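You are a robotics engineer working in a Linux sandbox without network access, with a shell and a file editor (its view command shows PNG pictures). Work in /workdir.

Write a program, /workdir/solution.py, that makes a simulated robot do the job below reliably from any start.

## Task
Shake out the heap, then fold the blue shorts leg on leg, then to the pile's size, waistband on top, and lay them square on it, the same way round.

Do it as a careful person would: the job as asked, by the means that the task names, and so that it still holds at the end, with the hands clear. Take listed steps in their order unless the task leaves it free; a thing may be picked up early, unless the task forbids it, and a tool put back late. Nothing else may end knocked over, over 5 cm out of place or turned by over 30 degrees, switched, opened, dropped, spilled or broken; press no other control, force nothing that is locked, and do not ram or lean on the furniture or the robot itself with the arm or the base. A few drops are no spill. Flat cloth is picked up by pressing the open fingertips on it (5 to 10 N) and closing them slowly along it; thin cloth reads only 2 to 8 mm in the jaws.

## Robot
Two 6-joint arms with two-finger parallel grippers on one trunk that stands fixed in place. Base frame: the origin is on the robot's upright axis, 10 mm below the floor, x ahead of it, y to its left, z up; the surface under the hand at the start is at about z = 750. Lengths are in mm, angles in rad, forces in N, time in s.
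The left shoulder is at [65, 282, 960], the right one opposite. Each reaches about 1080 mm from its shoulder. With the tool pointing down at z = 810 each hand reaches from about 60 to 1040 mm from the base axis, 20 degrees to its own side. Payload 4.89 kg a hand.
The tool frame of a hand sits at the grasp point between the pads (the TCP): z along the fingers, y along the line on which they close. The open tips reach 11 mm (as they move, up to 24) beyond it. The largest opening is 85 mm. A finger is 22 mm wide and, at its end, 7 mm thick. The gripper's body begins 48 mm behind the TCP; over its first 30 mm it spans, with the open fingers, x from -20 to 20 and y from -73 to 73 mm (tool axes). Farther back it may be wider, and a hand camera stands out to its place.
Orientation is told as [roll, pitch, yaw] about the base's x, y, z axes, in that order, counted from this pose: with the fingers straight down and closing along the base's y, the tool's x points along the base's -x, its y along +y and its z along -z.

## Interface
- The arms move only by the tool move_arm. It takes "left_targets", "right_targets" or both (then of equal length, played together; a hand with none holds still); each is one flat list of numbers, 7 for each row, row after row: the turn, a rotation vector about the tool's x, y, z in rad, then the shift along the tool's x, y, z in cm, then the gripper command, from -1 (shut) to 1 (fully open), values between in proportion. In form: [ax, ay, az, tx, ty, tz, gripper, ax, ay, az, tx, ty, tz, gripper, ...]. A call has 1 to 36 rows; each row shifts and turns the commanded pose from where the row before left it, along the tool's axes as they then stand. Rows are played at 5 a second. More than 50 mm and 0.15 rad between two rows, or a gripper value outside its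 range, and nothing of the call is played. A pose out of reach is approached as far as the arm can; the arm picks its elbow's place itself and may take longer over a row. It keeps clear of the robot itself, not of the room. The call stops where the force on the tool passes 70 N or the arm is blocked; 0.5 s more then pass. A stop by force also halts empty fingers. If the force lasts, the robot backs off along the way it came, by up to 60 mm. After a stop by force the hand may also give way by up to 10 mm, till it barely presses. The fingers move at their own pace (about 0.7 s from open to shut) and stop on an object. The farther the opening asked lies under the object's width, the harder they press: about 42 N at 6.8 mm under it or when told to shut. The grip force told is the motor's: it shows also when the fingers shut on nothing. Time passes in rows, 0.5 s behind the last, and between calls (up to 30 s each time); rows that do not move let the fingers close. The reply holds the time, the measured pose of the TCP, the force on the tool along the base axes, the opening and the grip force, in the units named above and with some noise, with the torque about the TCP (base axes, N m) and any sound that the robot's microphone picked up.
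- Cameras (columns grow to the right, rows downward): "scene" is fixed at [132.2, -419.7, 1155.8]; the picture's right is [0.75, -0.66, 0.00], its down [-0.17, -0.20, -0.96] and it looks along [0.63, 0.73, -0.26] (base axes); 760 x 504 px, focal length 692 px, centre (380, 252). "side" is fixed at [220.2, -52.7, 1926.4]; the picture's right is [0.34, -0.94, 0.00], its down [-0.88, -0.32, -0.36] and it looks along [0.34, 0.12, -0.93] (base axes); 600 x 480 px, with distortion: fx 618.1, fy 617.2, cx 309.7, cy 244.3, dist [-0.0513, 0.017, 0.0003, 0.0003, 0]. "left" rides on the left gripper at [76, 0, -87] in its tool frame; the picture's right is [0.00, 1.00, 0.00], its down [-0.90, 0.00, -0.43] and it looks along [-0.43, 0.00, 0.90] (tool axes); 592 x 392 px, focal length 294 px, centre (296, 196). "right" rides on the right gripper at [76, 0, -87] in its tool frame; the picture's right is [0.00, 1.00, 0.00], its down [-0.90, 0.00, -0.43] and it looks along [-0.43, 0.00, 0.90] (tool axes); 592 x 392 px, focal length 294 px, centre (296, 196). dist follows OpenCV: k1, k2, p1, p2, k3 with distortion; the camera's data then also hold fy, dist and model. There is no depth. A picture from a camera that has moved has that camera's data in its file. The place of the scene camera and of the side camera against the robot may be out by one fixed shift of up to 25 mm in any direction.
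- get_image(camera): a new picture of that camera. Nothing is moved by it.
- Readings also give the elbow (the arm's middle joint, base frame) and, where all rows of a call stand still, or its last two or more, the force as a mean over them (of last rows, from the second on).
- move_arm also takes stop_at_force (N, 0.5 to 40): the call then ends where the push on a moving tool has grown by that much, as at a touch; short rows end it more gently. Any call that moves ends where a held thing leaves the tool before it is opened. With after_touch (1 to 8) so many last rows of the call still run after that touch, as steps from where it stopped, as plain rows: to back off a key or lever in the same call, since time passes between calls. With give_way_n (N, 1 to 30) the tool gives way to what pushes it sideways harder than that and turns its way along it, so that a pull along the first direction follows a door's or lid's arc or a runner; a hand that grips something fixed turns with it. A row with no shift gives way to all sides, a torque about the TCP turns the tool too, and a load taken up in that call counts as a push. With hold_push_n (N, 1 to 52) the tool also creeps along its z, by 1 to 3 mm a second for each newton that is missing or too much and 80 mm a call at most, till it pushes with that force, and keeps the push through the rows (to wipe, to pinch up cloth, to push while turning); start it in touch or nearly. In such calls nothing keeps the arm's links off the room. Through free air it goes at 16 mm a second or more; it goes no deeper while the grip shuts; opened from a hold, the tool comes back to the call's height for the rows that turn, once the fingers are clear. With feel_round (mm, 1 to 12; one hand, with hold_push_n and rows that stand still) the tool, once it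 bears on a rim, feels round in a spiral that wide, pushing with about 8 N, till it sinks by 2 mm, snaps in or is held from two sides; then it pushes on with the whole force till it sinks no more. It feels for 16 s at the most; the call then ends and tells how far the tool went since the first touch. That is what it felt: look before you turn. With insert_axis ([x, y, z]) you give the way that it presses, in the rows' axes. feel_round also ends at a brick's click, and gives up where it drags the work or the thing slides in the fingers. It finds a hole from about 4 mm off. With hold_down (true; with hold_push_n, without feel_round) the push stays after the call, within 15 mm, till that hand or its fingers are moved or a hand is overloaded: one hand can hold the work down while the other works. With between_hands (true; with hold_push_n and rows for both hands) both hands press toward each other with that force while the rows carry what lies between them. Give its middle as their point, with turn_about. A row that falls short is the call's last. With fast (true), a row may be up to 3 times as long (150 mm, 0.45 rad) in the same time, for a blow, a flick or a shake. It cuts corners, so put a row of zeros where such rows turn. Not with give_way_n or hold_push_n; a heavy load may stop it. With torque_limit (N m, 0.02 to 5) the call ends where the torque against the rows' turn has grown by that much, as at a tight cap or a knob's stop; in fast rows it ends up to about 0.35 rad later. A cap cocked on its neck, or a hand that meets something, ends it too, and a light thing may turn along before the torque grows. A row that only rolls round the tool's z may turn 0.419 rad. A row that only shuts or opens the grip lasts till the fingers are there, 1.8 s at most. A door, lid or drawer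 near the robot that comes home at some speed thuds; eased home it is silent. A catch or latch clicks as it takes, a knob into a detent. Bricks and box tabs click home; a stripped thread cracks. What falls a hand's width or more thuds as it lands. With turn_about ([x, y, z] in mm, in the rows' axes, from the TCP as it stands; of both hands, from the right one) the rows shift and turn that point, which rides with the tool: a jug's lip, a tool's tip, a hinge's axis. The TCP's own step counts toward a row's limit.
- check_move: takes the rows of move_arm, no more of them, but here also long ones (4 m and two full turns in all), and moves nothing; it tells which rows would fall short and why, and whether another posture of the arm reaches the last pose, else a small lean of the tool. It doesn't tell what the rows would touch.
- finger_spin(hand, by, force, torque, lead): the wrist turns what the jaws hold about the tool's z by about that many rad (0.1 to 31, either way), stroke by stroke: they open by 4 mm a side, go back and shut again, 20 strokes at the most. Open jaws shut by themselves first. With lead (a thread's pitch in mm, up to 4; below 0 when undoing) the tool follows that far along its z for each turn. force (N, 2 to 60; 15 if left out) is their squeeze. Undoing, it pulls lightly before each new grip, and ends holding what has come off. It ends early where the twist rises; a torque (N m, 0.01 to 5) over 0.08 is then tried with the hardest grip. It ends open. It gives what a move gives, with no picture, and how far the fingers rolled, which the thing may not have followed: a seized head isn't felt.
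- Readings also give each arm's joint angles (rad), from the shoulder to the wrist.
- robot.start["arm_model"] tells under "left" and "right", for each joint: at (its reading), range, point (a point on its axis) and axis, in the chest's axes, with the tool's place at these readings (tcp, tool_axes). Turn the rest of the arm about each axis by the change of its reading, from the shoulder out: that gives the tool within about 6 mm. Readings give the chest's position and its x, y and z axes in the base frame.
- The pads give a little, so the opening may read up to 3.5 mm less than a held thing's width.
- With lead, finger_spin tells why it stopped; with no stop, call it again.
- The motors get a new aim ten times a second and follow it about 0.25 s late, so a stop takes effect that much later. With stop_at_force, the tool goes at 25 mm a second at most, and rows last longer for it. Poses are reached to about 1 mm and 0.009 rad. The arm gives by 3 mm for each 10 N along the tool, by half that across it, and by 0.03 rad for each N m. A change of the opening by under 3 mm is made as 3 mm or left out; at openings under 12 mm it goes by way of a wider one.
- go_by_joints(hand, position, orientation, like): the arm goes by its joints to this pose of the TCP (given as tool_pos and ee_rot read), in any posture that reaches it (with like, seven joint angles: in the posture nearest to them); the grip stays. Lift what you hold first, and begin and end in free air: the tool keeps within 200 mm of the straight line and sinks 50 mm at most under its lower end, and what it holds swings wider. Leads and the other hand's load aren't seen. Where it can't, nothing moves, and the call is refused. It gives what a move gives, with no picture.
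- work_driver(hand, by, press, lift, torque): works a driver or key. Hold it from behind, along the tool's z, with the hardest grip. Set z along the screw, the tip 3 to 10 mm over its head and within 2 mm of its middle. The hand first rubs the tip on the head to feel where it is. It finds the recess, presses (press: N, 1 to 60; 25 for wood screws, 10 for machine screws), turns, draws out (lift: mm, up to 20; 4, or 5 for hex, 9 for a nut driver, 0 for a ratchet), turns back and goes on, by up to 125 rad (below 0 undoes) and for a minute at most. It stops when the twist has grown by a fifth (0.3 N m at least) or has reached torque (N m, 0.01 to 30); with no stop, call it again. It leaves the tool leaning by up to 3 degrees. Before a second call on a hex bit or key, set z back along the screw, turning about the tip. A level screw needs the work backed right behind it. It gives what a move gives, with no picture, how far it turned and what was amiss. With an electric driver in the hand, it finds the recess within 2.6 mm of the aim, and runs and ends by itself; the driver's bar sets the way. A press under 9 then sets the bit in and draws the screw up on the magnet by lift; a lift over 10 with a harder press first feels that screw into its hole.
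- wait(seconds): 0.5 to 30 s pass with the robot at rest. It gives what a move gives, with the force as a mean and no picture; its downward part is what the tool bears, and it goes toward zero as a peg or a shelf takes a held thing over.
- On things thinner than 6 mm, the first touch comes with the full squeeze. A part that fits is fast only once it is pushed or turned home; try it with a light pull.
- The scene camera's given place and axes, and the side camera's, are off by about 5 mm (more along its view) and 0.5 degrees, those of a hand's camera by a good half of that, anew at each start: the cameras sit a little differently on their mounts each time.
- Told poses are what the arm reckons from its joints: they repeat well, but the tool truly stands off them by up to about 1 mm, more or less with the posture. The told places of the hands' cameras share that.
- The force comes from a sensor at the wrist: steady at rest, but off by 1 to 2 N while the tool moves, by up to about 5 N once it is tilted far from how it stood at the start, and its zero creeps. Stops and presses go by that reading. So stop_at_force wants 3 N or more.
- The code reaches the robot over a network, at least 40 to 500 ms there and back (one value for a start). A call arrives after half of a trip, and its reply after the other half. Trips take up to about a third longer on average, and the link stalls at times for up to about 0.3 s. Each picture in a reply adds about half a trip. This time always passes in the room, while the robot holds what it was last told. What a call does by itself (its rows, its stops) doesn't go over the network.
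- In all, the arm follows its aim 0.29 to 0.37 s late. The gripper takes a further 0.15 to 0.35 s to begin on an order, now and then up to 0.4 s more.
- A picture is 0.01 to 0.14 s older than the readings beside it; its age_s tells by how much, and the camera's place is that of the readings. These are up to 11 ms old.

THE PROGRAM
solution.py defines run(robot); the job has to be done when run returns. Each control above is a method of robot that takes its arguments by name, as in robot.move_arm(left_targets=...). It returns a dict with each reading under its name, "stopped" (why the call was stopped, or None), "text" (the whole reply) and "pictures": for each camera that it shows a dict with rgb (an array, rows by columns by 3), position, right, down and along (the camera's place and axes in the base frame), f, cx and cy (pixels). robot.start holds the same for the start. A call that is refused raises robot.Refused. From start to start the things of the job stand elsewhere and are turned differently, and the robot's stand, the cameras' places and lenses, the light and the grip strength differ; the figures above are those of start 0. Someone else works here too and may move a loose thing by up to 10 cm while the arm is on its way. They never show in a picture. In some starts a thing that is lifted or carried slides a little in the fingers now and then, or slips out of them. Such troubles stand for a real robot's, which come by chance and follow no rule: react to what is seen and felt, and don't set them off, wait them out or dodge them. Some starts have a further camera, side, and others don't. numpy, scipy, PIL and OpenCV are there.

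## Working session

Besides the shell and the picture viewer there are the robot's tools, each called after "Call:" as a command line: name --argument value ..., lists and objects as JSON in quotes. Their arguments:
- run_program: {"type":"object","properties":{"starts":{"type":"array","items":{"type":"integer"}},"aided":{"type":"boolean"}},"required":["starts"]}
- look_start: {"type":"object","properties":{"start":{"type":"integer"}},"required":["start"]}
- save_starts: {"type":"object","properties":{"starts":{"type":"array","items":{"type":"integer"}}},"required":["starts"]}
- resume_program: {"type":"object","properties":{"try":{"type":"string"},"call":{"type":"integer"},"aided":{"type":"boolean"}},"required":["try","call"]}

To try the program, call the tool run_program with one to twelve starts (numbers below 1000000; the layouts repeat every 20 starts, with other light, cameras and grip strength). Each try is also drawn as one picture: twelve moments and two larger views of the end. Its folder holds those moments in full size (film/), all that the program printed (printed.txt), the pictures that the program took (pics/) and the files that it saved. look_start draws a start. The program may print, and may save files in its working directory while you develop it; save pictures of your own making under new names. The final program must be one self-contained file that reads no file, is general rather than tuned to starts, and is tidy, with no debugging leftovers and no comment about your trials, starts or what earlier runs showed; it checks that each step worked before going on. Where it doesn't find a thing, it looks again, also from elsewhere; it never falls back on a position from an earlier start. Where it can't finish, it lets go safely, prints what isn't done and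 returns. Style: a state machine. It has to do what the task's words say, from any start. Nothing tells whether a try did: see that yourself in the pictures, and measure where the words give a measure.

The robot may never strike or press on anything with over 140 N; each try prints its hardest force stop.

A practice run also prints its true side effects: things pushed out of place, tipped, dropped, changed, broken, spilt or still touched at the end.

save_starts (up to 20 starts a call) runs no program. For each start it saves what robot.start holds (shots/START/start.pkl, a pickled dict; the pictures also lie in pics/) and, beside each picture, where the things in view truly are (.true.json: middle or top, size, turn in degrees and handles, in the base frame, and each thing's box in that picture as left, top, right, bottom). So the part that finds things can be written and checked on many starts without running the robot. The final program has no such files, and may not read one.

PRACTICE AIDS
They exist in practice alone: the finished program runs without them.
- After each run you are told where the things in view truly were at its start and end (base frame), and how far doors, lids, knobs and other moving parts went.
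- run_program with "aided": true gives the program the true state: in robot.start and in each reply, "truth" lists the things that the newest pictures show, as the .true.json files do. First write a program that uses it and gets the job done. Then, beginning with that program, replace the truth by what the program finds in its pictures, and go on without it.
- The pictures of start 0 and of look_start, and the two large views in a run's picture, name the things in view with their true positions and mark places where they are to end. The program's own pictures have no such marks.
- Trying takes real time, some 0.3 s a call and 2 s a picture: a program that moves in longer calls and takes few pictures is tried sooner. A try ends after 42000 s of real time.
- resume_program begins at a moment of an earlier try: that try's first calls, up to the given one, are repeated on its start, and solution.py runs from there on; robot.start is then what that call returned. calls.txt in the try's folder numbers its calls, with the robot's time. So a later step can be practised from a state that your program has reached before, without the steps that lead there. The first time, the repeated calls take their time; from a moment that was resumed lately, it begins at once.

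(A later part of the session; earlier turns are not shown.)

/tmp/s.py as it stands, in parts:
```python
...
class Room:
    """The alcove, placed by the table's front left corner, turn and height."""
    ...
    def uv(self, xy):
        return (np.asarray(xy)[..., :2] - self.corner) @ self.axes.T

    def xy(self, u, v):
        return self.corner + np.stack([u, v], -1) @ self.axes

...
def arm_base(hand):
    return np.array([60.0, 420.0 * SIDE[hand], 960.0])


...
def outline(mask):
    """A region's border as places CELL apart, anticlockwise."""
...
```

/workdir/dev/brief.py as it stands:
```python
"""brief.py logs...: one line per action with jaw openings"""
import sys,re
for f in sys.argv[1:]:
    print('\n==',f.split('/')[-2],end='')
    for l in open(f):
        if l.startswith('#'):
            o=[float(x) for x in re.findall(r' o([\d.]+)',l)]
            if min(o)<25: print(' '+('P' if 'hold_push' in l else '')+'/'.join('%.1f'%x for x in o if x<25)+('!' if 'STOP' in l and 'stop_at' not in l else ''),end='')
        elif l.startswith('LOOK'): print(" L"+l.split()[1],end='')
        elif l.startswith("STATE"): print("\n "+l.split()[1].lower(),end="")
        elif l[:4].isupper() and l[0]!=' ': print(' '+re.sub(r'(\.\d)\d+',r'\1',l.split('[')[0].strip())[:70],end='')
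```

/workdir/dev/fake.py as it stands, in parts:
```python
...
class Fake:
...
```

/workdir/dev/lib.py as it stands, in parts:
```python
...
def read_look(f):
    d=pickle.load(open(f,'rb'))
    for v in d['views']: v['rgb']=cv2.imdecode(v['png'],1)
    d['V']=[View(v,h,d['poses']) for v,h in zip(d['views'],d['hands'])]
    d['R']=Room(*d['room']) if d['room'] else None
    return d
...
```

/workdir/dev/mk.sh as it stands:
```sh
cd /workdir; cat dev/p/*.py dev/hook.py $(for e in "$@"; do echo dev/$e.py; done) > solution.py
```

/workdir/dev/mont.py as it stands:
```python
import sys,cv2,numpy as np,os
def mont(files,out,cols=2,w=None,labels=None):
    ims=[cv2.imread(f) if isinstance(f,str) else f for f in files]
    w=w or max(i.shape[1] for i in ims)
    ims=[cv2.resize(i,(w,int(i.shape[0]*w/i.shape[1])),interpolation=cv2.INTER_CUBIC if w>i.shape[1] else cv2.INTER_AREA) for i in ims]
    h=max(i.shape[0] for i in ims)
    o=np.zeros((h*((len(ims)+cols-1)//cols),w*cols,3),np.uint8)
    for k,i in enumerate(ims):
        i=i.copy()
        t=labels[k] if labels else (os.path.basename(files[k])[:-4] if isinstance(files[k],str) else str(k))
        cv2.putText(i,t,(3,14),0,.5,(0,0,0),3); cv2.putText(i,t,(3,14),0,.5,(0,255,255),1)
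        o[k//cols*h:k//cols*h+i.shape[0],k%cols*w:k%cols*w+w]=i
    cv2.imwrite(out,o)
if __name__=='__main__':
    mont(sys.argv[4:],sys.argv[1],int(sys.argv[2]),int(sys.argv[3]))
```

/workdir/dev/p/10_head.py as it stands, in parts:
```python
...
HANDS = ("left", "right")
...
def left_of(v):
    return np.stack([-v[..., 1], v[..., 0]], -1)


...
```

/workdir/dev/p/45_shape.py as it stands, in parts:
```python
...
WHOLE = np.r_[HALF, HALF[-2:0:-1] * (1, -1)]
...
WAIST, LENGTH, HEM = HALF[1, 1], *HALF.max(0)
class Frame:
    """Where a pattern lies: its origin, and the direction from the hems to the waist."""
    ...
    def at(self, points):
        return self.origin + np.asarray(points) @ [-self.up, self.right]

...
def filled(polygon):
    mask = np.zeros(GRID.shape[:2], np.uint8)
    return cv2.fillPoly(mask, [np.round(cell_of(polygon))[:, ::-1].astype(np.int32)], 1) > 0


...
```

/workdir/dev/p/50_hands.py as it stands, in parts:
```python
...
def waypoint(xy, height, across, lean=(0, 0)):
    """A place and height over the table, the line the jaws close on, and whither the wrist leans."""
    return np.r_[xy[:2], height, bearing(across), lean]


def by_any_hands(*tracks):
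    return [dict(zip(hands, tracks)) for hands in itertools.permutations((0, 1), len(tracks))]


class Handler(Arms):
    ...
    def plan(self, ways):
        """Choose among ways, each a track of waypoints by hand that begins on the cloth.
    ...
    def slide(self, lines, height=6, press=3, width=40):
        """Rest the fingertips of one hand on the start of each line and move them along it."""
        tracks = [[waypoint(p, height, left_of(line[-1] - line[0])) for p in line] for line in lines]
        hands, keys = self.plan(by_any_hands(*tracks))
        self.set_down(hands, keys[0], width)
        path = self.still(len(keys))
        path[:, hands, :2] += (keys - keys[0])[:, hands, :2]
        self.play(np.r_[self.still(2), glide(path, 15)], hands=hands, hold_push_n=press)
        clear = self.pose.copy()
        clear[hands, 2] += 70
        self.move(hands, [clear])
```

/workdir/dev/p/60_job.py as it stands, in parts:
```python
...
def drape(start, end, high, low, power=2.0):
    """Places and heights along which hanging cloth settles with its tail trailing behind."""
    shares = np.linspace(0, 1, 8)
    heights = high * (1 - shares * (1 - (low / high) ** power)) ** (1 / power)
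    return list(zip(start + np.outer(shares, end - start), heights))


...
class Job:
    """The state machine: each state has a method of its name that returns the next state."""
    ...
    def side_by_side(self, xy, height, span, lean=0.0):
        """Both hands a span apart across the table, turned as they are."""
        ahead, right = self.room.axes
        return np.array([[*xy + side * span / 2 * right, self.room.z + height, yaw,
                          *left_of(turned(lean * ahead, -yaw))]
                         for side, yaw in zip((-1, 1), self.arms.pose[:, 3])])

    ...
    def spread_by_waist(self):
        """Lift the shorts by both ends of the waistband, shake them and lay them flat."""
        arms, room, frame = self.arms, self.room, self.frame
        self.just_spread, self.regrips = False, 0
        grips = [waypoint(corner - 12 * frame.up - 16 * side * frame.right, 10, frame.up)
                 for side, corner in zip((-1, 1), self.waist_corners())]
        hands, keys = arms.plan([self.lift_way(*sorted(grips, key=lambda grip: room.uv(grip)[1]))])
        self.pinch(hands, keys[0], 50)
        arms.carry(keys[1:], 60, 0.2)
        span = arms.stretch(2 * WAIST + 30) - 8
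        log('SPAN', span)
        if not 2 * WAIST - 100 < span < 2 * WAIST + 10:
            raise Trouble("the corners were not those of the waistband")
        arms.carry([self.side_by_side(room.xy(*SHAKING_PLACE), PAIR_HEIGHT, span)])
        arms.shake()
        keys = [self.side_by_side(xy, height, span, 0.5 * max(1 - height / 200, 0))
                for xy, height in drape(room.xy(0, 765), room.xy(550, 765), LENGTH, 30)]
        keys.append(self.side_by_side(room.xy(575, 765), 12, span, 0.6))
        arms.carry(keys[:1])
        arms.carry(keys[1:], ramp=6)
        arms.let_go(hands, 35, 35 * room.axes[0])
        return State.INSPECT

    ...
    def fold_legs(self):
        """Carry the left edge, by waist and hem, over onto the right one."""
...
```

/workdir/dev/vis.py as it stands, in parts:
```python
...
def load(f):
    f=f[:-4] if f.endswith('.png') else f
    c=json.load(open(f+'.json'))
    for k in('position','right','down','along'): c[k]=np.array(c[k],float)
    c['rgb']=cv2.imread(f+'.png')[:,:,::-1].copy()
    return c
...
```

```bash
cd /workdir/dev; python - <<'E'
s=open('p/50_hands.py').read()
s=s.replace('''        tracks = [[waypoint(p, height, left_of(line[-1] - line[0])) for p in line] for line in lines]
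        hands, keys = self.plan(by_any_hands(*tracks))
''','''        ways = [{i: [waypoint(p, height, left_of(ahead)) for p in line] for (i, line), ahead in zip(way.items(), aheads)}
                for way in by_any_hands(*lines)
                for aheads in itertools.product(*[(line[0] - arm_base(HANDS[i])[:2], *self.room.axes)
                                                  for i, line in way.items()])]
        hands, keys = self.plan(ways)
''')
s=s.replace("path[:, hands, :2] += (keys - keys[0])[:, hands, :2]","path[:, hands] += (keys - keys[0])[:, hands]")
open('p/50_hands.py','w').write(s)
E
sh mk.sh; for s in "41 5 6" "47 8 9" "50 8 9" "49 7 8"; do set -- $s; python fake.py $1 runs/009_start$1/look0{1,2,3,$2,$3,$3}.pkl runs/007_start28/look01.pkl; python brief.py /tmp/fk/log.txt | cut -c1-170 | sed -n '10,16p'; echo; done
```

```text
41 t 1479
 spread_by_waist P4.0/4.0 4.0/4.0 4.0/4.0 SPAN 289.2 4.0/4.0 4.0/4.0 4.0/4.0 4.0/4.0
 inspect L5 FIT flat 0.8 vee 0.6
 smooth L6 FIT 0.8
 fold_legs TROUBLE the arms have no room for the move @
 recover
 inspect L7 FIT flat 0.8 vee 0.6
 smooth L8 FIT 0.4

47 t 148
 spread_by_waist P4.0/4.0 4.0/4.0 4.0/4.0 SPAN 326.7 4.0/4.0 4.0/4.0 4.0/4.0 4.0/4.0
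 inspect L5 FIT flat 0.8 vee 0.6
 smooth L6 FIT 0.8
 fold_legs P4.0/4.0 4.0/4.0
 fold_onto_pile L7 FIT 0.7 P4.0/4.0 4.0/4.0 4.0/4.0
 square_up L8 PACKET

50 t 148
 spread_by_waist P4.0/4.0 4.0/4.0 4.0/4.0 SPAN 305.3 4.0/4.0 4.0/4.0 4.0/4.0 4.0/4.0
 inspect L5 FIT flat 0.7 vee 0.5
 smooth L6 FIT 0.7
 fold_legs P4.0/4.0 4.0/4.0
 fold_onto_pile L7 FIT 0.7 P4.0/4.0 4.0/4.0 4.0/4.0
 square_up L8 PACKET

49 t 148
 spread_by_waist P4.0/4.0 4.0/4.0 4.0/4.0 SPAN 336.3 4.0/4.0 4.0/4.0 4.0/4.0 4.0/4.0
 inspect L5 FIT flat 0.8 vee 0.6
 smooth L6 FIT 0.8
 fold_legs P4.0/4.0 4.0/4.0
 fold_onto_pile L7 FIT 0.7 P4.0/4.0 4.0/4.0 4.0/4.0
 square_up L8 PACKET
```

```bash
cd /workdir/dev; cat > t10.py <<'E'
from lib import *
import fake
def log(*a): pass
rooms={k%20:r for k,r in pickle.load(open('rooms.pkl','rb')).items()}
for s in range(40,52): rooms[s%20]=read_look(f'../runs/009_start{s}/look02.pkl')['room']
pickle.dump(rooms,open('rooms.pkl','wb'))
class Ok(Exception): pass
for k,r in sorted(rooms.items()):
    f=fake.Fake(0); J=Job(f); R=J.room=J.arms.room=Room(*r); A=J.arms; out=''
    def stop(hands,st,*a,**k): raise Ok(np.abs(st[hands,4:]).max())
    J.pinch=stop
    for v in (720,750,780,810):
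        for u in (500,530,560,590):
            J.frame=Frame(*R.xy(u,v),R.yaw); J.ring=outline(filled(J.frame.at(WHOLE)))
            try: J.fold_legs()
            except Ok as e: out+=str(int(e.args[0]*10))
            except Trouble: out+='-'
        out+=' '
    print(k,R.corner.round(),round(R.yaw,2),out)
E
python t10.py
```

```text
0 [201. 642.] 0.08 0001 0001 1011 -111 
1 [305. 470.] -0.08 0001 0001 10-- ---- 
2 [198. 649.] 0.1 0012 0011 -121 0111 
3 [292. 604.] -0.07 1000 1000 0000 1001 
4 [287. 622.] -0.07 1000 0000 0010 0010 
5 [205. 648.] 0.06 0001 0001 0122 1112 
6 [234. 633.] -0.01 1000 0000 1010 1100 
7 [323. 541.] -0.09 0001 0001 1011 -011 
8 [213. 575.] 0.07 0001 0011 0101 1111 
9 [342. 548.] -0.12 0001 0001 1011 -011 
10 [251. 627.] -0.04 1000 1000 1010 1100 
11 [213. 602.] 0.1 0011 1012 1011 0111 
12 [189. 633.] 0.1 0012 0001 0011 0011 
14 [189. 649.] 0.06 0001 0001 0012 0101 
15 [208. 588.] 0.0 1100 1000 1211 2000 
```

```bash
cd /workdir/dev; python - <<'E'
s=open('p/60_job.py').read()
s=s.replace('''        keys = [self.side_by_side(xy, height, span, 0.5 * max(1 - height / 200, 0))
                for xy, height in drape(room.xy(0, 765), room.xy(550, 765), LENGTH, 30)]
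        keys.append(self.side_by_side(room.xy(575, 765), 12, span, 0.6))
''','''        lane = np.clip(room.uv(self.pile.at([(0, HEM), (280, HEM)]))[:, 1].max() + HEM + 55, 725, 772)
        keys = [self.side_by_side(xy, height, span, 0.5 * max(1 - height / 200, 0))
                for xy, height in drape(room.xy(-20, lane), room.xy(530, lane), LENGTH, 30)]
        keys.append(self.side_by_side(room.xy(550, lane), 12, span, 0.6))
''')
open('p/60_job.py','w').write(s)
E
sh mk.sh; for s in "41 5 6" "47 8 9"; do set -- $s; python fake.py $1 runs/009_start$1/look0{1,2,3,$2,$3,$3}.pkl runs/007_start28/look01.pkl; python brief.py /tmp/fk/log.txt | cut -c1-170 | sed -n '10,11p'; done
```

```text
41 t 1479
 spread_by_waist P4.0/4.0 4.0/4.0 4.0/4.0 SPAN 289.2 4.0/4.0 4.0/4.0 4.0/4.0 4.0/4.0
 inspect L5 FIT flat 0.8 vee 0.6
47 t 149
 spread_by_waist P4.0/4.0 4.0/4.0 4.0/4.0 SPAN 326.7 4.0/4.0 4.0/4.0 4.0/4.0 4.0/4.0
 inspect L5 FIT flat 0.8 vee 0.6
```

Call:
run_program --starts '[52,53,54,55,56,57,58,59,60,61,62,64]' --aided true

```text
start 52: the program ran to its end; ended at 366 s after 138 calls; force stops 0; side effects: none; picture: runs/010_start52/film.png
truly, at the start (base frame, mm): blue shorts middle [625.0, 82.0, 767.0], its own corners (two of the hem, then the upper outer ends) [[601.0, 128.0, 738.0], [602.0, 15.0, 738.0], [576.0, 21.0, 765.0], [571.0, 99.0, 738.0]], the middle of its top edge [653.0, 0.0, 786.0], 21% lying open; folded shorts middle [457.0, 430.0, 769.0], turned -69.0 degrees; folded shorts middle [452.0, 426.0, 753.0], turned -71.0 degrees; work board middle [463.0, 430.0, 741.0], turned -70.0 degrees; letter box door of flat 7 middle [626.0, -503.0, 1003.0], turned to 0.0 degrees (shut 0.0, open 88.0)
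truly, at the end (base frame, mm): blue shorts middle [401.0, 434.0, 793.0], its own corners (two of the hem, then the upper outer ends) [[446.0, 338.0, 779.0], [504.0, 336.0, 779.0], [576.0, 477.0, 791.0], [571.0, 463.0, 800.0]], the middle of its top edge [491.0, 626.0, 787.0], 30% lying open; letter box door of flat 6 middle [357.0, -528.0, 1128.0], turned to 0.0 degrees (shut 0.0, open 88.0); letter flap of flat 5 middle [626.0, -503.0, 1161.0], turned to -0.0 degrees (shut 0.0, open 80.0)
truly, parts that move: letter box door of flat 7 turns from 0 (shut) to 88 (open) degrees: 0 at the start, 0 to 0 on the way, -0 at the end; letter box door of flat 6 turns from 0 (shut) to 88 (open) degrees: 0 at the start, 0 to 0 on the way, 0 at the end; letter flap of flat 5 turns from 0 (shut) to 80 (open) degrees: -0 at the start, -0 to -0 on the way, -0 at the end; letter box door of flat 8 turns from 0 (shut) to 88 (open) degrees: 0 at the start, 0 to 0 on the way, 0 at the end; letter box lock of flat 7 turns from 0 (shut) to 90 (open) degrees: 0 at the start, 0 to 0 on the way, 0 at the end; letter flap of flat 8 turns from 0 (shut) to 80 (open) degrees: -0 at the start, -0 to -0 on the way, -0 at the end; letter box lock of flat 8 turns from 0 (shut) to 90 (open) degrees: 0 at the start, 0 to 0 on the way, 0 at the end; letter flap of flat 7 turns from 0 (shut) to 80 (open) degrees: -0 at the start, -0 to -0 on the way, -0 at the end

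start 53: the program ran to its end; ended at 323 s after 114 calls; force stops 0; side effects: none; picture: runs/010_start53/film.png
truly, at the start (base frame, mm): blue shorts middle [610.0, -26.0, 779.0], its own corners (two of the hem, then the upper outer ends) [[630.0, -75.0, 750.0], [639.0, 38.0, 750.0], [665.0, 30.0, 777.0], [662.0, -49.0, 750.0]], the middle of its top edge [590.0, 57.0, 798.0], 21% lying open; folded shorts middle [446.0, 331.0, 782.0], turned -101.0 degrees; folded shorts middle [441.0, 329.0, 765.0], turned -104.0 degrees; work board middle [451.0, 328.0, 753.0], turned -102.0 degrees
truly, at the end (base frame, mm): blue shorts middle [381.0, 367.0, 801.0], its own corners (two of the hem, then the upper outer ends) [[449.0, 275.0, 807.0], [422.0, 271.0, 791.0], [509.0, 285.0, 799.0], [501.0, 312.0, 794.0]], the middle of its top edge [550.0, 448.0, 810.0], 28% lying open
truly, parts that move: letter box door of flat 8 turns from 0 (shut) to 88 (open) degrees: 0 at the start, 0 to 0 on the way, 0 at the end; letter box lock of flat 7 turns from 0 (shut) to 90 (open) degrees: 0 at the start, 0 to 0 on the way, 0 at the end; letter box door of flat 7 turns from 0 (shut) to 88 (open) degrees: 0 at the start, 0 to 0 on the way, 0 at the end; letter flap of flat 7 turns from 0 (shut) to 80 (open) degrees: -0 at the start, -0 to -0 on the way, -0 at the end; letter box door of flat 5 turns from 0 (shut) to 88 (open) degrees: 0 at the start, 0 to 0 on the way, 0 at the end

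start 54: the program ran to its end; ended at 536 s after 201 calls; force stops 0; side effects: gl shorts is still touched; picture: runs/010_start54/film.png
truly, at the start (base frame, mm): blue shorts middle [615.0, 52.0, 782.0], its own corners (two of the hem, then the upper outer ends) [[664.0, 43.0, 750.0], [652.0, 160.0, 750.0], [543.0, 167.0, 753.0], [525.0, 18.0, 752.0]], the middle of its top edge [590.0, 126.0, 750.0], 18% lying open; folded shorts middle [433.0, 435.0, 782.0], turned -89.0 degrees; folded shorts middle [426.0, 424.0, 766.0], turned -91.0 degrees; work board middle [439.0, 433.0, 754.0], turned -90.0 degrees
truly, at the end (base frame, mm): blue shorts middle [877.0, -242.0, 868.0], its own corners (two of the hem, then the upper outer ends) [[856.0, -169.0, 820.0], [851.0, -193.0, 802.0], [837.0, -212.0, 754.0], [823.0, -216.0, 764.0]], the middle of its top edge [843.0, -289.0, 750.0], 10% lying open; guest towel middle [846.0, -436.0, 773.0], its own corners [[805.0, -439.0, 752.0], [935.0, -510.0, 752.0], [957.0, -384.0, 752.0], [688.0, -432.0, 752.0]], 26% lying open
truly, parts that move: letter flap of flat 5 turns from 0 (shut) to 80 (open) degrees: -0 at the start, -0 to -0 on the way, -0 at the end; letter box door of flat 6 turns from 0 (shut) to 88 (open) degrees: 0 at the start, 0 to 0 on the way, 0 at the end; letter box door of flat 5 turns from 0 (shut) to 88 (open) degrees: 0 at the start, 0 to 0 on the way, 0 at the end; letter box lock of flat 5 turns from 0 (shut) to 90 (open) degrees: 0 at the start, 0 to 0 on the way, 0 at the end; letter box door of flat 8 turns from 0 (shut) to 88 (open) degrees: 0 at the start, 0 to 0 on the way, -0 at the end; letter box lock of flat 7 turns from 0 (shut) to 90 (open) degrees: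 0 at the start, 0 to 0 on the way, 0 at the end; letter flap of flat 8 turns from 0 (shut) to 80 (open) degrees: -0 at the start, -0 to -0 on the way, -0 at the end; letter box door of flat 7 turns from 0 (shut) to 88 (open) degrees: 0 at the start, 0 to 0 on the way, -0 at the end
dev time up

start 55: the program ran to its end; ended at 132 s after 67 calls; force stops 0; side effects: none; picture: runs/010_start55/film.png
truly, at the start (base frame, mm): blue shorts middle [586.0, -12.0, 763.0], its own corners (two of the hem, then the upper outer ends) [[566.0, 36.0, 733.0], [557.0, -77.0, 733.0], [531.0, -68.0, 761.0], [534.0, 10.0, 733.0]], the middle of its top edge [606.0, -96.0, 782.0], 21% lying open; letter box door of flat 7 middle [535.0, -594.0, 998.0], turned to 0.0 degrees (shut 0.0, open 88.0); letter flap of flat 7 middle [535.0, -595.0, 1032.0], turned to -0.0 degrees (shut 0.0, open 80.0); letter box door of flat 5 middle [535.0, -594.0, 1123.0], turned to 0.0 degrees (shut 0.0, open 88.0); letter flap of flat 5 middle [535.0, -595.0, 1157.0], turned to -0.0 degrees (shut 0.0, open 80.0); folded shorts middle [392.0, 377.0, 765.0], turned -89.0 degrees; folded shorts middle [385.0, 363.0, 748.0], turned -92.0 degrees; work board middle [397.0, 375.0, 736.0], turned -90.0 degrees; guest towel middle [806.0, -536.0, 755.0], its own corners [[766.0, -537.0, 735.0], [892.0, -613.0, 735.0], [920.0, -488.0, 735.0], [649.0, -524.0, 735.0]], 26% lying open; work board middle [833.0, 129.0, 1356.0], turned -90.0 degrees
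truly, at the end (base frame, mm): blue shorts middle [422.0, -559.0, 747.0], its own corners (two of the hem, then the upper outer ends) [[447.0, -373.0, 737.0], [564.0, -819.0, 747.0], [335.0, -590.0, 739.0], [532.0, -369.0, 747.0]], the middle of its top edge [501.0, -519.0, 733.0], 38% lying open; work board middle [833.0, 129.0, 1356.0], turned -90.0 degrees
truly, parts that move: letter box door of flat 7 turns from 0 (shut) to 88 (open) degrees: 0 at the start, 0 to 0 on the way, -0 at the end; letter flap of flat 7 turns from 0 (shut) to 80 (open) degrees: -0 at the start, -0 to -0 on the way, -0 at the end; letter box door of flat 5 turns from 0 (shut) to 88 (open) degrees: 0 at the start, 0 to 0 on the way, 0 at the end; letter flap of flat 5 turns from 0 (shut) to 80 (open) degrees: -0 at the start, -0 to -0 on the way, -0 at the end; letter box door of flat 8 turns from 0 (shut) to 88 (open) degrees: 0 at the start, 0 to 0 on the way, 0 at the end; letter box lock of flat 7 turns from 0 (shut) to 90 (open) degrees: 0 at the start, 0 to 0 on the way, 0 at the end
dev: too many troubles

start 56: the program ran to its end; ended at 732 s after 274 calls; force stops 0; side effects: none; picture: runs/010_start56/film.png
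truly, at the start (base frame, mm): blue shorts middle [629.0, 6.0, 777.0], its own corners (two of the hem, then the upper outer ends) [[648.0, -43.0, 748.0], [660.0, 70.0, 748.0], [685.0, 61.0, 776.0], [681.0, -17.0, 748.0]], the middle of its top edge [611.0, 90.0, 796.0], 21% lying open; folded shorts middle [471.0, 365.0, 780.0], turned -86.0 degrees; folded shorts middle [465.0, 355.0, 763.0], turned -89.0 degrees; work board middle [476.0, 363.0, 751.0], turned -87.0 degrees
truly, at the end (base frame, mm): blue shorts middle [395.0, 395.0, 794.0], its own corners (two of the hem, then the upper outer ends) [[442.0, 283.0, 789.0], [480.0, 273.0, 790.0], [548.0, 380.0, 794.0], [569.0, 371.0, 805.0]], the middle of its top edge [532.0, 541.0, 801.0], 30% lying open
truly, parts that move: letter box door of flat 8 turns from 0 (shut) to 88 (open) degrees: 0 at the start, 0 to 0 on the way, -0 at the end; letter box lock of flat 7 turns from 0 (shut) to 90 (open) degrees: 0 at the start, 0 to 0 on the way, 0 at the end; letter flap of flat 8 turns from 0 (shut) to 80 (open) degrees: -0 at the start, -0 to -0 on the way, -0 at the end; letter box door of flat 7 turns from 0 (shut) to 88 (open) degrees: 0 at the start, 0 to 0 on the way, -0 at the end; letter flap of flat 7 turns from 0 (shut) to 80 (open) degrees: -0 at the start, -0 to -0 on the way, -0 at the end; letter box door of flat 5 turns from 0 (shut) to 88 (open) degrees: 0 at the start, 0 to 0 on the way, -0 at the end; letter flap of flat 5 turns from 0 (shut) to 80 (open) degrees: -0 at the start, -0 to -0 on the way, -0 at the end

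start 57: the program ran to its end; ended at 342 s after 128 calls; force stops 0; side effects: none; picture: runs/010_start57/film.png
truly, at the start (base frame, mm): blue shorts middle [641.0, -57.0, 770.0], its own corners (two of the hem, then the upper outer ends) [[688.0, -72.0, 738.0], [694.0, 45.0, 738.0], [588.0, 68.0, 742.0], [547.0, -76.0, 740.0]], the middle of its top edge [628.0, 21.0, 739.0], 18% lying open; folded shorts middle [493.0, 390.0, 770.0], turned -96.0 degrees; folded shorts middle [484.0, 378.0, 754.0], turned -99.0 degrees; work board middle [499.0, 387.0, 742.0], turned -97.0 degrees
truly, at the end (base frame, mm): blue shorts middle [429.0, 429.0, 784.0], its own corners (two of the hem, then the upper outer ends) [[438.0, 309.0, 780.0], [487.0, 305.0, 784.0], [605.0, 393.0, 787.0], [597.0, 360.0, 793.0]], the middle of its top edge [603.0, 541.0, 803.0], 31% lying open
truly, parts that move: letter box door of flat 8 turns from 0 (shut) to 88 (open) degrees: 0 at the start, 0 to 0 on the way, 0 at the end; letter box lock of flat 7 turns from 0 (shut) to 90 (open) degrees: 0 at the start, 0 to 0 on the way, 0 at the end; letter flap of flat 8 turns from 0 (shut) to 80 (open) degrees: -0 at the start, -0 to -0 on the way, -0 at the end; letter box door of flat 7 turns from 0 (shut) to 88 (open) degrees: 0 at the start, 0 to 0 on the way, -0 at the end; letter flap of flat 7 turns from 0 (shut) to 80 (open) degrees: -0 at the start, -0 to -0 on the way, -0 at the end; letter box door of flat 5 turns from 0 (shut) to 88 (open) degrees: 0 at the start, 0 to 0 on the way, 0 at the end

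start 58: the program ran to its end; ended at 491 s after 182 calls; force stops 0; side effects: none; picture: runs/010_start58/film.png
truly, at the start (base frame, mm): blue shorts middle [615.0, -28.0, 778.0], its own corners (two of the hem, then the upper outer ends) [[599.0, 22.0, 748.0], [581.0, -90.0, 748.0], [556.0, -79.0, 776.0], [565.0, -2.0, 748.0]], the middle of its top edge [628.0, -113.0, 797.0], 21% lying open; folded shorts middle [476.0, 335.0, 780.0], turned -89.0 degrees; folded shorts middle [470.0, 326.0, 763.0], turned -91.0 degrees; work board middle [482.0, 333.0, 751.0], turned -90.0 degrees; letter box door of flat 7 middle [515.0, -604.0, 1013.0], turned to 0.0 degrees (shut 0.0, open 88.0); letter flap of flat 7 middle [516.0, -605.0, 1047.0], turned to -0.0 degrees (shut 0.0, open 80.0); letter box door of flat 5 middle [515.0, -604.0, 1138.0], turned to 0.0 degrees (shut 0.0, open 88.0); letter box lock of flat 7 middle [415.0, -610.0, 997.0], turned to 0.0 degrees (shut 0.0, open 90.0); letter flap of flat 5 middle [516.0, -605.0, 1172.0], turned to -0.0 degrees (shut 0.0, open 80.0); letter box lock of flat 5 middle [415.0, -610.0, 1122.0], turned to 0.0 degrees (shut 0.0, open 90.0)
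truly, at the end (base frame, mm): blue shorts middle [393.0, 357.0, 796.0], its own corners (two of the hem, then the upper outer ends) [[462.0, 248.0, 819.0], [449.0, 237.0, 792.0], [570.0, 310.0, 806.0], [538.0, 353.0, 797.0]], the middle of its top edge [548.0, 482.0, 809.0], 30% lying open
truly, parts that move: letter box door of flat 7 turns from 0 (shut) to 88 (open) degrees: 0 at the start, 0 to 0 on the way, -0 at the end; letter flap of flat 7 turns from 0 (shut) to 80 (open) degrees: -0 at the start, -0 to -0 on the way, -0 at the end; letter box door of flat 5 turns from 0 (shut) to 88 (open) degrees: 0 at the start, 0 to 0 on the way, 0 at the end; letter box lock of flat 7 turns from 0 (shut) to 90 (open) degrees: 0 at the start, 0 to 0 on the way, 0 at the end; letter flap of flat 5 turns from 0 (shut) to 80 (open) degrees: -0 at the start, -0 to -0 on the way, -0 at the end; letter box lock of flat 5 turns from 0 (shut) to 90 (open) degrees: 0 at the start, 0 to 0 on the way, 0 at the end; letter box door of flat 8 turns from 0 (shut) to 88 (open) degrees: 0 at the start, 0 to 0 on the way, 0 at the end; letter flap of flat 8 turns from 0 (shut) to 80 (open) degrees: -0 at the start, -0 to -0 on the way, -0 at the end

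start 59: the program ran to its end; ended at 595 s after 209 calls; force stops 0; side effects: none; picture: runs/010_start59/film.png
truly, at the start (base frame, mm): blue shorts middle [629.0, 21.0, 772.0], its own corners (two of the hem, then the upper outer ends) [[647.0, -28.0, 743.0], [660.0, 84.0, 743.0], [686.0, 74.0, 770.0], [680.0, -4.0, 743.0]], the middle of its top edge [612.0, 105.0, 791.0], 21% lying open; folded shorts middle [445.0, 421.0, 774.0], turned -82.0 degrees; folded shorts middle [442.0, 414.0, 758.0], turned -84.0 degrees; work board middle [451.0, 420.0, 746.0], turned -83.0 degrees; letter box door of flat 5 middle [528.0, -546.0, 1133.0], turned to 0.0 degrees (shut 0.0, open 88.0); letter flap of flat 7 middle [528.0, -547.0, 1041.0], turned to -0.0 degrees (shut 0.0, open 80.0); letter flap of flat 5 middle [528.0, -547.0, 1166.0], turned to -0.0 degrees (shut 0.0, open 80.0); letter box door of flat 7 middle [528.0, -546.0, 1008.0], turned to 0.0 degrees (shut 0.0, open 88.0); letter box lock of flat 5 middle [427.0, -556.0, 1116.0], turned to 0.0 degrees (shut 0.0, open 90.0); letter box lock of flat 7 middle [427.0, -556.0, 991.0], turned to 0.0 degrees (shut 0.0, open 90.0); work board middle [855.0, 164.0, 1366.0], turned -92.0 degrees
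truly, at the end (base frame, mm): blue shorts middle [374.0, 443.0, 791.0], its own corners (two of the hem, then the upper outer ends) [[435.0, 315.0, 784.0], [457.0, 326.0, 784.0], [526.0, 433.0, 784.0], [546.0, 400.0, 801.0]], the middle of its top edge [513.0, 581.0, 795.0], 31% lying open; work board middle [855.0, 164.0, 1366.0], turned -92.0 degrees; letter flap of flat 5 middle [528.0, -547.0, 1166.0], turned to -0.0 degrees (shut 0.0, open 80.0)
truly, parts that move: letter box door of flat 5 turns from 0 (shut) to 88 (open) degrees: 0 at the start, 0 to 0 on the way, -0 at the end; letter flap of flat 7 turns from 0 (shut) to 80 (open) degrees: -0 at the start, -0 to -0 on the way, -0 at the end; letter flap of flat 5 turns from 0 (shut) to 80 (open) degrees: -0 at the start, -0 to -0 on the way, -0 at the end; letter box door of flat 7 turns from 0 (shut) to 88 (open) degrees: 0 at the start, 0 to 0 on the way, -0 at the end; letter box lock of flat 5 turns from 0 (shut) to 90 (open) degrees: 0 at the start, 0 to 0 on the way, 0 at the end; letter box lock of flat 7 turns from 0 (shut) to 90 (open) degrees: 0 at the start, 0 to 0 on the way, 0 at the end; letter box door of flat 8 turns from 0 (shut) to 88 (open) degrees: 0 at the start, 0 to 0 on the way, 0 at the end; letter flap of flat 8 turns from 0 (shut) to 80 (open) degrees: -0 at the start, -0 to -0 on the way, -0 at the end

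start 60: the program ran to its end; ended at 638 s after 228 calls; force stops 0; side effects: none; picture: runs/010_start60/film.png
truly, at the start (base frame, mm): blue shorts middle [625.0, 83.0, 763.0], its own corners (two of the hem, then the upper outer ends) [[602.0, 130.0, 733.0], [600.0, 17.0, 733.0], [574.0, 24.0, 761.0], [571.0, 102.0, 733.0]], the middle of its top edge [651.0, 1.0, 782.0], 21% lying open; folded shorts middle [436.0, 412.0, 765.0], turned -79.0 degrees; folded shorts middle [432.0, 403.0, 748.0], turned -81.0 degrees; work board middle [442.0, 411.0, 736.0], turned -80.0 degrees; letter flap of flat 7 middle [614.0, -502.0, 1032.0], turned to -0.0 degrees (shut 0.0, open 80.0); letter box door of flat 7 middle [613.0, -501.0, 998.0], turned to 0.0 degrees (shut 0.0, open 88.0); letter box door of flat 5 middle [613.0, -501.0, 1123.0], turned to 0.0 degrees (shut 0.0, open 88.0); letter flap of flat 5 middle [614.0, -502.0, 1157.0], turned to -0.0 degrees (shut 0.0, open 80.0); letter box lock of flat 5 middle [515.0, -522.0, 1107.0], turned to 0.0 degrees (shut 0.0, open 90.0); letter box lock of flat 7 middle [515.0, -522.0, 982.0], turned to 0.0 degrees (shut 0.0, open 90.0)
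truly, at the end (base frame, mm): blue shorts middle [353.0, 426.0, 780.0], its own corners (two of the hem, then the upper outer ends) [[431.0, 313.0, 778.0], [423.0, 347.0, 791.0], [511.0, 417.0, 778.0], [529.0, 403.0, 788.0]], the middle of its top edge [491.0, 571.0, 795.0], 30% lying open; letter flap of flat 5 middle [614.0, -502.0, 1157.0], turned to -0.0 degrees (shut 0.0, open 80.0); letter box door of flat 6 middle [344.0, -521.0, 1123.0], turned to 0.0 degrees (shut 0.0, open 88.0)
truly, parts that move: letter flap of flat 7 turns from 0 (shut) to 80 (open) degrees: -0 at the start, -0 to -0 on the way, -0 at the end; letter box door of flat 7 turns from 0 (shut) to 88 (open) degrees: 0 at the start, 0 to 0 on the way, -0 at the end; letter box door of flat 5 turns from 0 (shut) to 88 (open) degrees: 0 at the start, 0 to 0 on the way, 0 at the end; letter flap of flat 5 turns from 0 (shut) to 80 (open) degrees: -0 at the start, -0 to -0 on the way, -0 at the end; letter box lock of flat 5 turns from 0 (shut) to 90 (open) degrees: 0 at the start, 0 to 0 on the way, 0 at the end; letter box lock of flat 7 turns from 0 (shut) to 90 (open) degrees: 0 at the start, 0 to 0 on the way, 0 at the end; letter box door of flat 6 turns from 0 (shut) to 88 (open) degrees: 0 at the start, 0 to 0 on the way, 0 at the end; letter box door of flat 8 turns from 0 (shut) to 88 (open) degrees: 0 at the start, 0 to 0 on the way, 0 at the end

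start 61: the program ran to its end; ended at 89 s after 32 calls; force stops 0; side effects: gl shorts is still touched; picture: runs/010_start61/film.png
truly, at the start (base frame, mm): blue shorts middle [655.0, -136.0, 765.0], its own corners (two of the hem, then the upper outer ends) [[607.0, -122.0, 734.0], [604.0, -239.0, 734.0], [712.0, -259.0, 737.0], [748.0, -113.0, 735.0]], the middle of its top edge [670.0, -213.0, 734.0], 18% lying open; folded shorts middle [528.0, 194.0, 765.0], turned -95.0 degrees; folded shorts middle [519.0, 183.0, 749.0], turned -97.0 degrees; work board middle [533.0, 191.0, 737.0], turned -96.0 degrees
truly, at the end (base frame, mm): blue shorts middle [524.0, -135.0, 1086.0], its own corners (two of the hem, then the upper outer ends) [[482.0, -95.0, 1008.0], [528.0, -156.0, 738.0], [472.0, -55.0, 1054.0], [548.0, -82.0, 1227.0]], the middle of its top edge [463.0, -111.0, 1218.0], 10% lying open; letter flap of flat 5 middle [542.0, -726.0, 1157.0], turned to -0.0 degrees (shut 0.0, open 80.0); letter box door of flat 5 middle [542.0, -725.0, 1124.0], turned to 0.0 degrees (shut 0.0, open 88.0); work board middle [896.0, -28.0, 1357.0], turned -94.0 degrees; letter flap of flat 6 middle [273.0, -707.0, 1157.0], turned to -0.0 degrees (shut 0.0, open 80.0); letter box door of flat 6 middle [273.0, -706.0, 1124.0], turned to 0.0 degrees (shut 0.0, open 88.0); letter flap of flat 7 middle [542.0, -726.0, 1032.0], turned to -0.0 degrees (shut 0.0, open 80.0); letter box door of flat 7 middle [542.0, -725.0, 999.0], turned to 0.0 degrees (shut 0.0, open 88.0)
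truly, parts that move: letter box door of flat 7 turns from 0 (shut) to 88 (open) degrees: 0 at the start, 0 to 0 on the way, 0 at the end; letter flap of flat 5 turns from 0 (shut) to 80 (open) degrees: -0 at the start, -0 to -0 on the way, -0 at the end; letter box door of flat 5 turns from 0 (shut) to 88 (open) degrees: 0 at the start, 0 to 0 on the way, 0 at the end; letter flap of flat 6 turns from 0 (shut) to 80 (open) degrees: -0 at the start, -0 to -0 on the way, -0 at the end; letter box door of flat 6 turns from 0 (shut) to 88 (open) degrees: 0 at the start, 0 to 0 on the way, 0 at the end; letter flap of flat 7 turns from 0 (shut) to 80 (open) degrees: -0 at the start, -0 to -0 on the way, -0 at the end
dev: too many troubles

start 62: the program ran to its end; ended at 591 s after 199 calls; force stops 0; side effects: none; picture: runs/010_start62/film.png
truly, at the start (base frame, mm): blue shorts middle [653.0, 76.0, 779.0], its own corners (two of the hem, then the upper outer ends) [[677.0, 29.0, 750.0], [677.0, 142.0, 750.0], [703.0, 136.0, 777.0], [707.0, 58.0, 750.0]], the middle of its top edge [626.0, 157.0, 798.0], 21% lying open; folded shorts middle [396.0, 392.0, 782.0], turned -83.0 degrees; folded shorts middle [390.0, 378.0, 765.0], turned -86.0 degrees; work board middle [401.0, 390.0, 753.0], turned -85.0 degrees; guest towel middle [889.0, -418.0, 772.0], its own corners [[849.0, -422.0, 752.0], [981.0, -487.0, 751.0], [998.0, -361.0, 751.0], [732.0, -420.0, 751.0]], 26% lying open
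truly, at the end (base frame, mm): blue shorts middle [327.0, 415.0, 800.0], its own corners (two of the hem, then the upper outer ends) [[315.0, 331.0, 791.0], [391.0, 315.0, 791.0], [493.0, 397.0, 798.0], [500.0, 391.0, 819.0]], the middle of its top edge [470.0, 561.0, 812.0], 28% lying open; letter box door of flat 6 middle [355.0, -524.0, 1140.0], turned to 0.0 degrees (shut 0.0, open 88.0); letter flap of flat 5 middle [624.0, -500.0, 1174.0], turned to -0.0 degrees (shut 0.0, open 80.0); letter box lock of flat 5 middle [526.0, -522.0, 1123.0], turned to 0.0 degrees (shut 0.0, open 90.0)
truly, parts that move: letter box door of flat 6 turns from 0 (shut) to 88 (open) degrees: 0 at the start, 0 to 0 on the way, 0 at the end; letter flap of flat 5 turns from 0 (shut) to 80 (open) degrees: -0 at the start, -0 to -0 on the way, -0 at the end; letter box lock of flat 5 turns from 0 (shut) to 90 (open) degrees: 0 at the start, 0 to 0 on the way, 0 at the end; letter box door of flat 8 turns from 0 (shut) to 88 (open) degrees: 0 at the start, 0 to 0 on the way, -0 at the end; letter box lock of flat 7 turns from 0 (shut) to 90 (open) degrees: 0 at the start, 0 to 0 on the way, 0 at the end; letter flap of flat 8 turns from 0 (shut) to 80 (open) degrees: -0 at the start, -0 to -0 on the way, -0 at the end; letter box lock of flat 8 turns from 0 (shut) to 90 (open) degrees: 0 at the start, 0 to 0 on the way, 0 at the end; letter box door of flat 7 turns from 0 (shut) to 88 (open) degrees: 0 at the start, 0 to 0 on the way, -0 at the end

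start 64: the program ran to its end; ended at 361 s after 138 calls; force stops 0; side effects: none; picture: runs/010_start64/film.png
truly, at the start (base frame, mm): blue shorts middle [630.0, -33.0, 774.0], its own corners (two of the hem, then the upper outer ends) [[678.0, -48.0, 743.0], [682.0, 69.0, 743.0], [575.0, 91.0, 746.0], [537.0, -55.0, 744.0]], the middle of its top edge [616.0, 44.0, 743.0], 18% lying open; letter box door of flat 7 middle [519.0, -582.0, 1008.0], turned to 0.0 degrees (shut 0.0, open 88.0); letter flap of flat 7 middle [519.0, -583.0, 1041.0], turned to -0.0 degrees (shut 0.0, open 80.0); guest towel middle [794.0, -548.0, 765.0], its own corners [[753.0, -545.0, 744.0], [872.0, -632.0, 744.0], [911.0, -510.0, 744.0], [638.0, -522.0, 744.0]], 26% lying open; letter box door of flat 5 middle [519.0, -582.0, 1133.0], turned to 0.0 degrees (shut 0.0, open 88.0); letter flap of flat 5 middle [519.0, -583.0, 1166.0], turned to -0.0 degrees (shut 0.0, open 80.0); folded shorts middle [475.0, 376.0, 774.0], turned -98.0 degrees; letter box lock of flat 7 middle [418.0, -587.0, 991.0], turned to 0.0 degrees (shut 0.0, open 90.0); folded shorts middle [466.0, 368.0, 758.0], turned -101.0 degrees; work board middle [480.0, 373.0, 746.0], turned -99.0 degrees; letter box lock of flat 5 middle [418.0, -587.0, 1116.0], turned to 0.0 degrees (shut 0.0, open 90.0)
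truly, at the end (base frame, mm): blue shorts middle [413.0, 418.0, 795.0], its own corners (two of the hem, then the upper outer ends) [[451.0, 280.0, 784.0], [416.0, 287.0, 784.0], [591.0, 347.0, 799.0], [551.0, 371.0, 790.0]], the middle of its top edge [586.0, 528.0, 789.0], 29% lying open
truly, parts that move: letter box door of flat 7 turns from 0 (shut) to 88 (open) degrees: 0 at the start, 0 to 0 on the way, 0 at the end; letter flap of flat 7 turns from 0 (shut) to 80 (open) degrees: -0 at the start, -0 to -0 on the way, -0 at the end; letter box door of flat 5 turns from 0 (shut) to 88 (open) degrees: 0 at the start, 0 to 0 on the way, 0 at the end; letter flap of flat 5 turns from 0 (shut) to 80 (open) degrees: -0 at the start, -0 to -0 on the way, -0 at the end; letter box lock of flat 7 turns from 0 (shut) to 90 (open) degrees: 0 at the start, 0 to 0 on the way, 0 at the end; letter box lock of flat 5 turns from 0 (shut) to 90 (open) degrees: 0 at the start, 0 to 0 on the way, 0 at the end; letter box door of flat 8 turns from 0 (shut) to 88 (open) degrees: 0 at the start, 0 to 0 on the way, 0 at the end; letter flap of flat 8 turns from 0 (shut) to 80 (open) degrees: -0 at the start, -0 to -0 on the way, -0 at the end
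```

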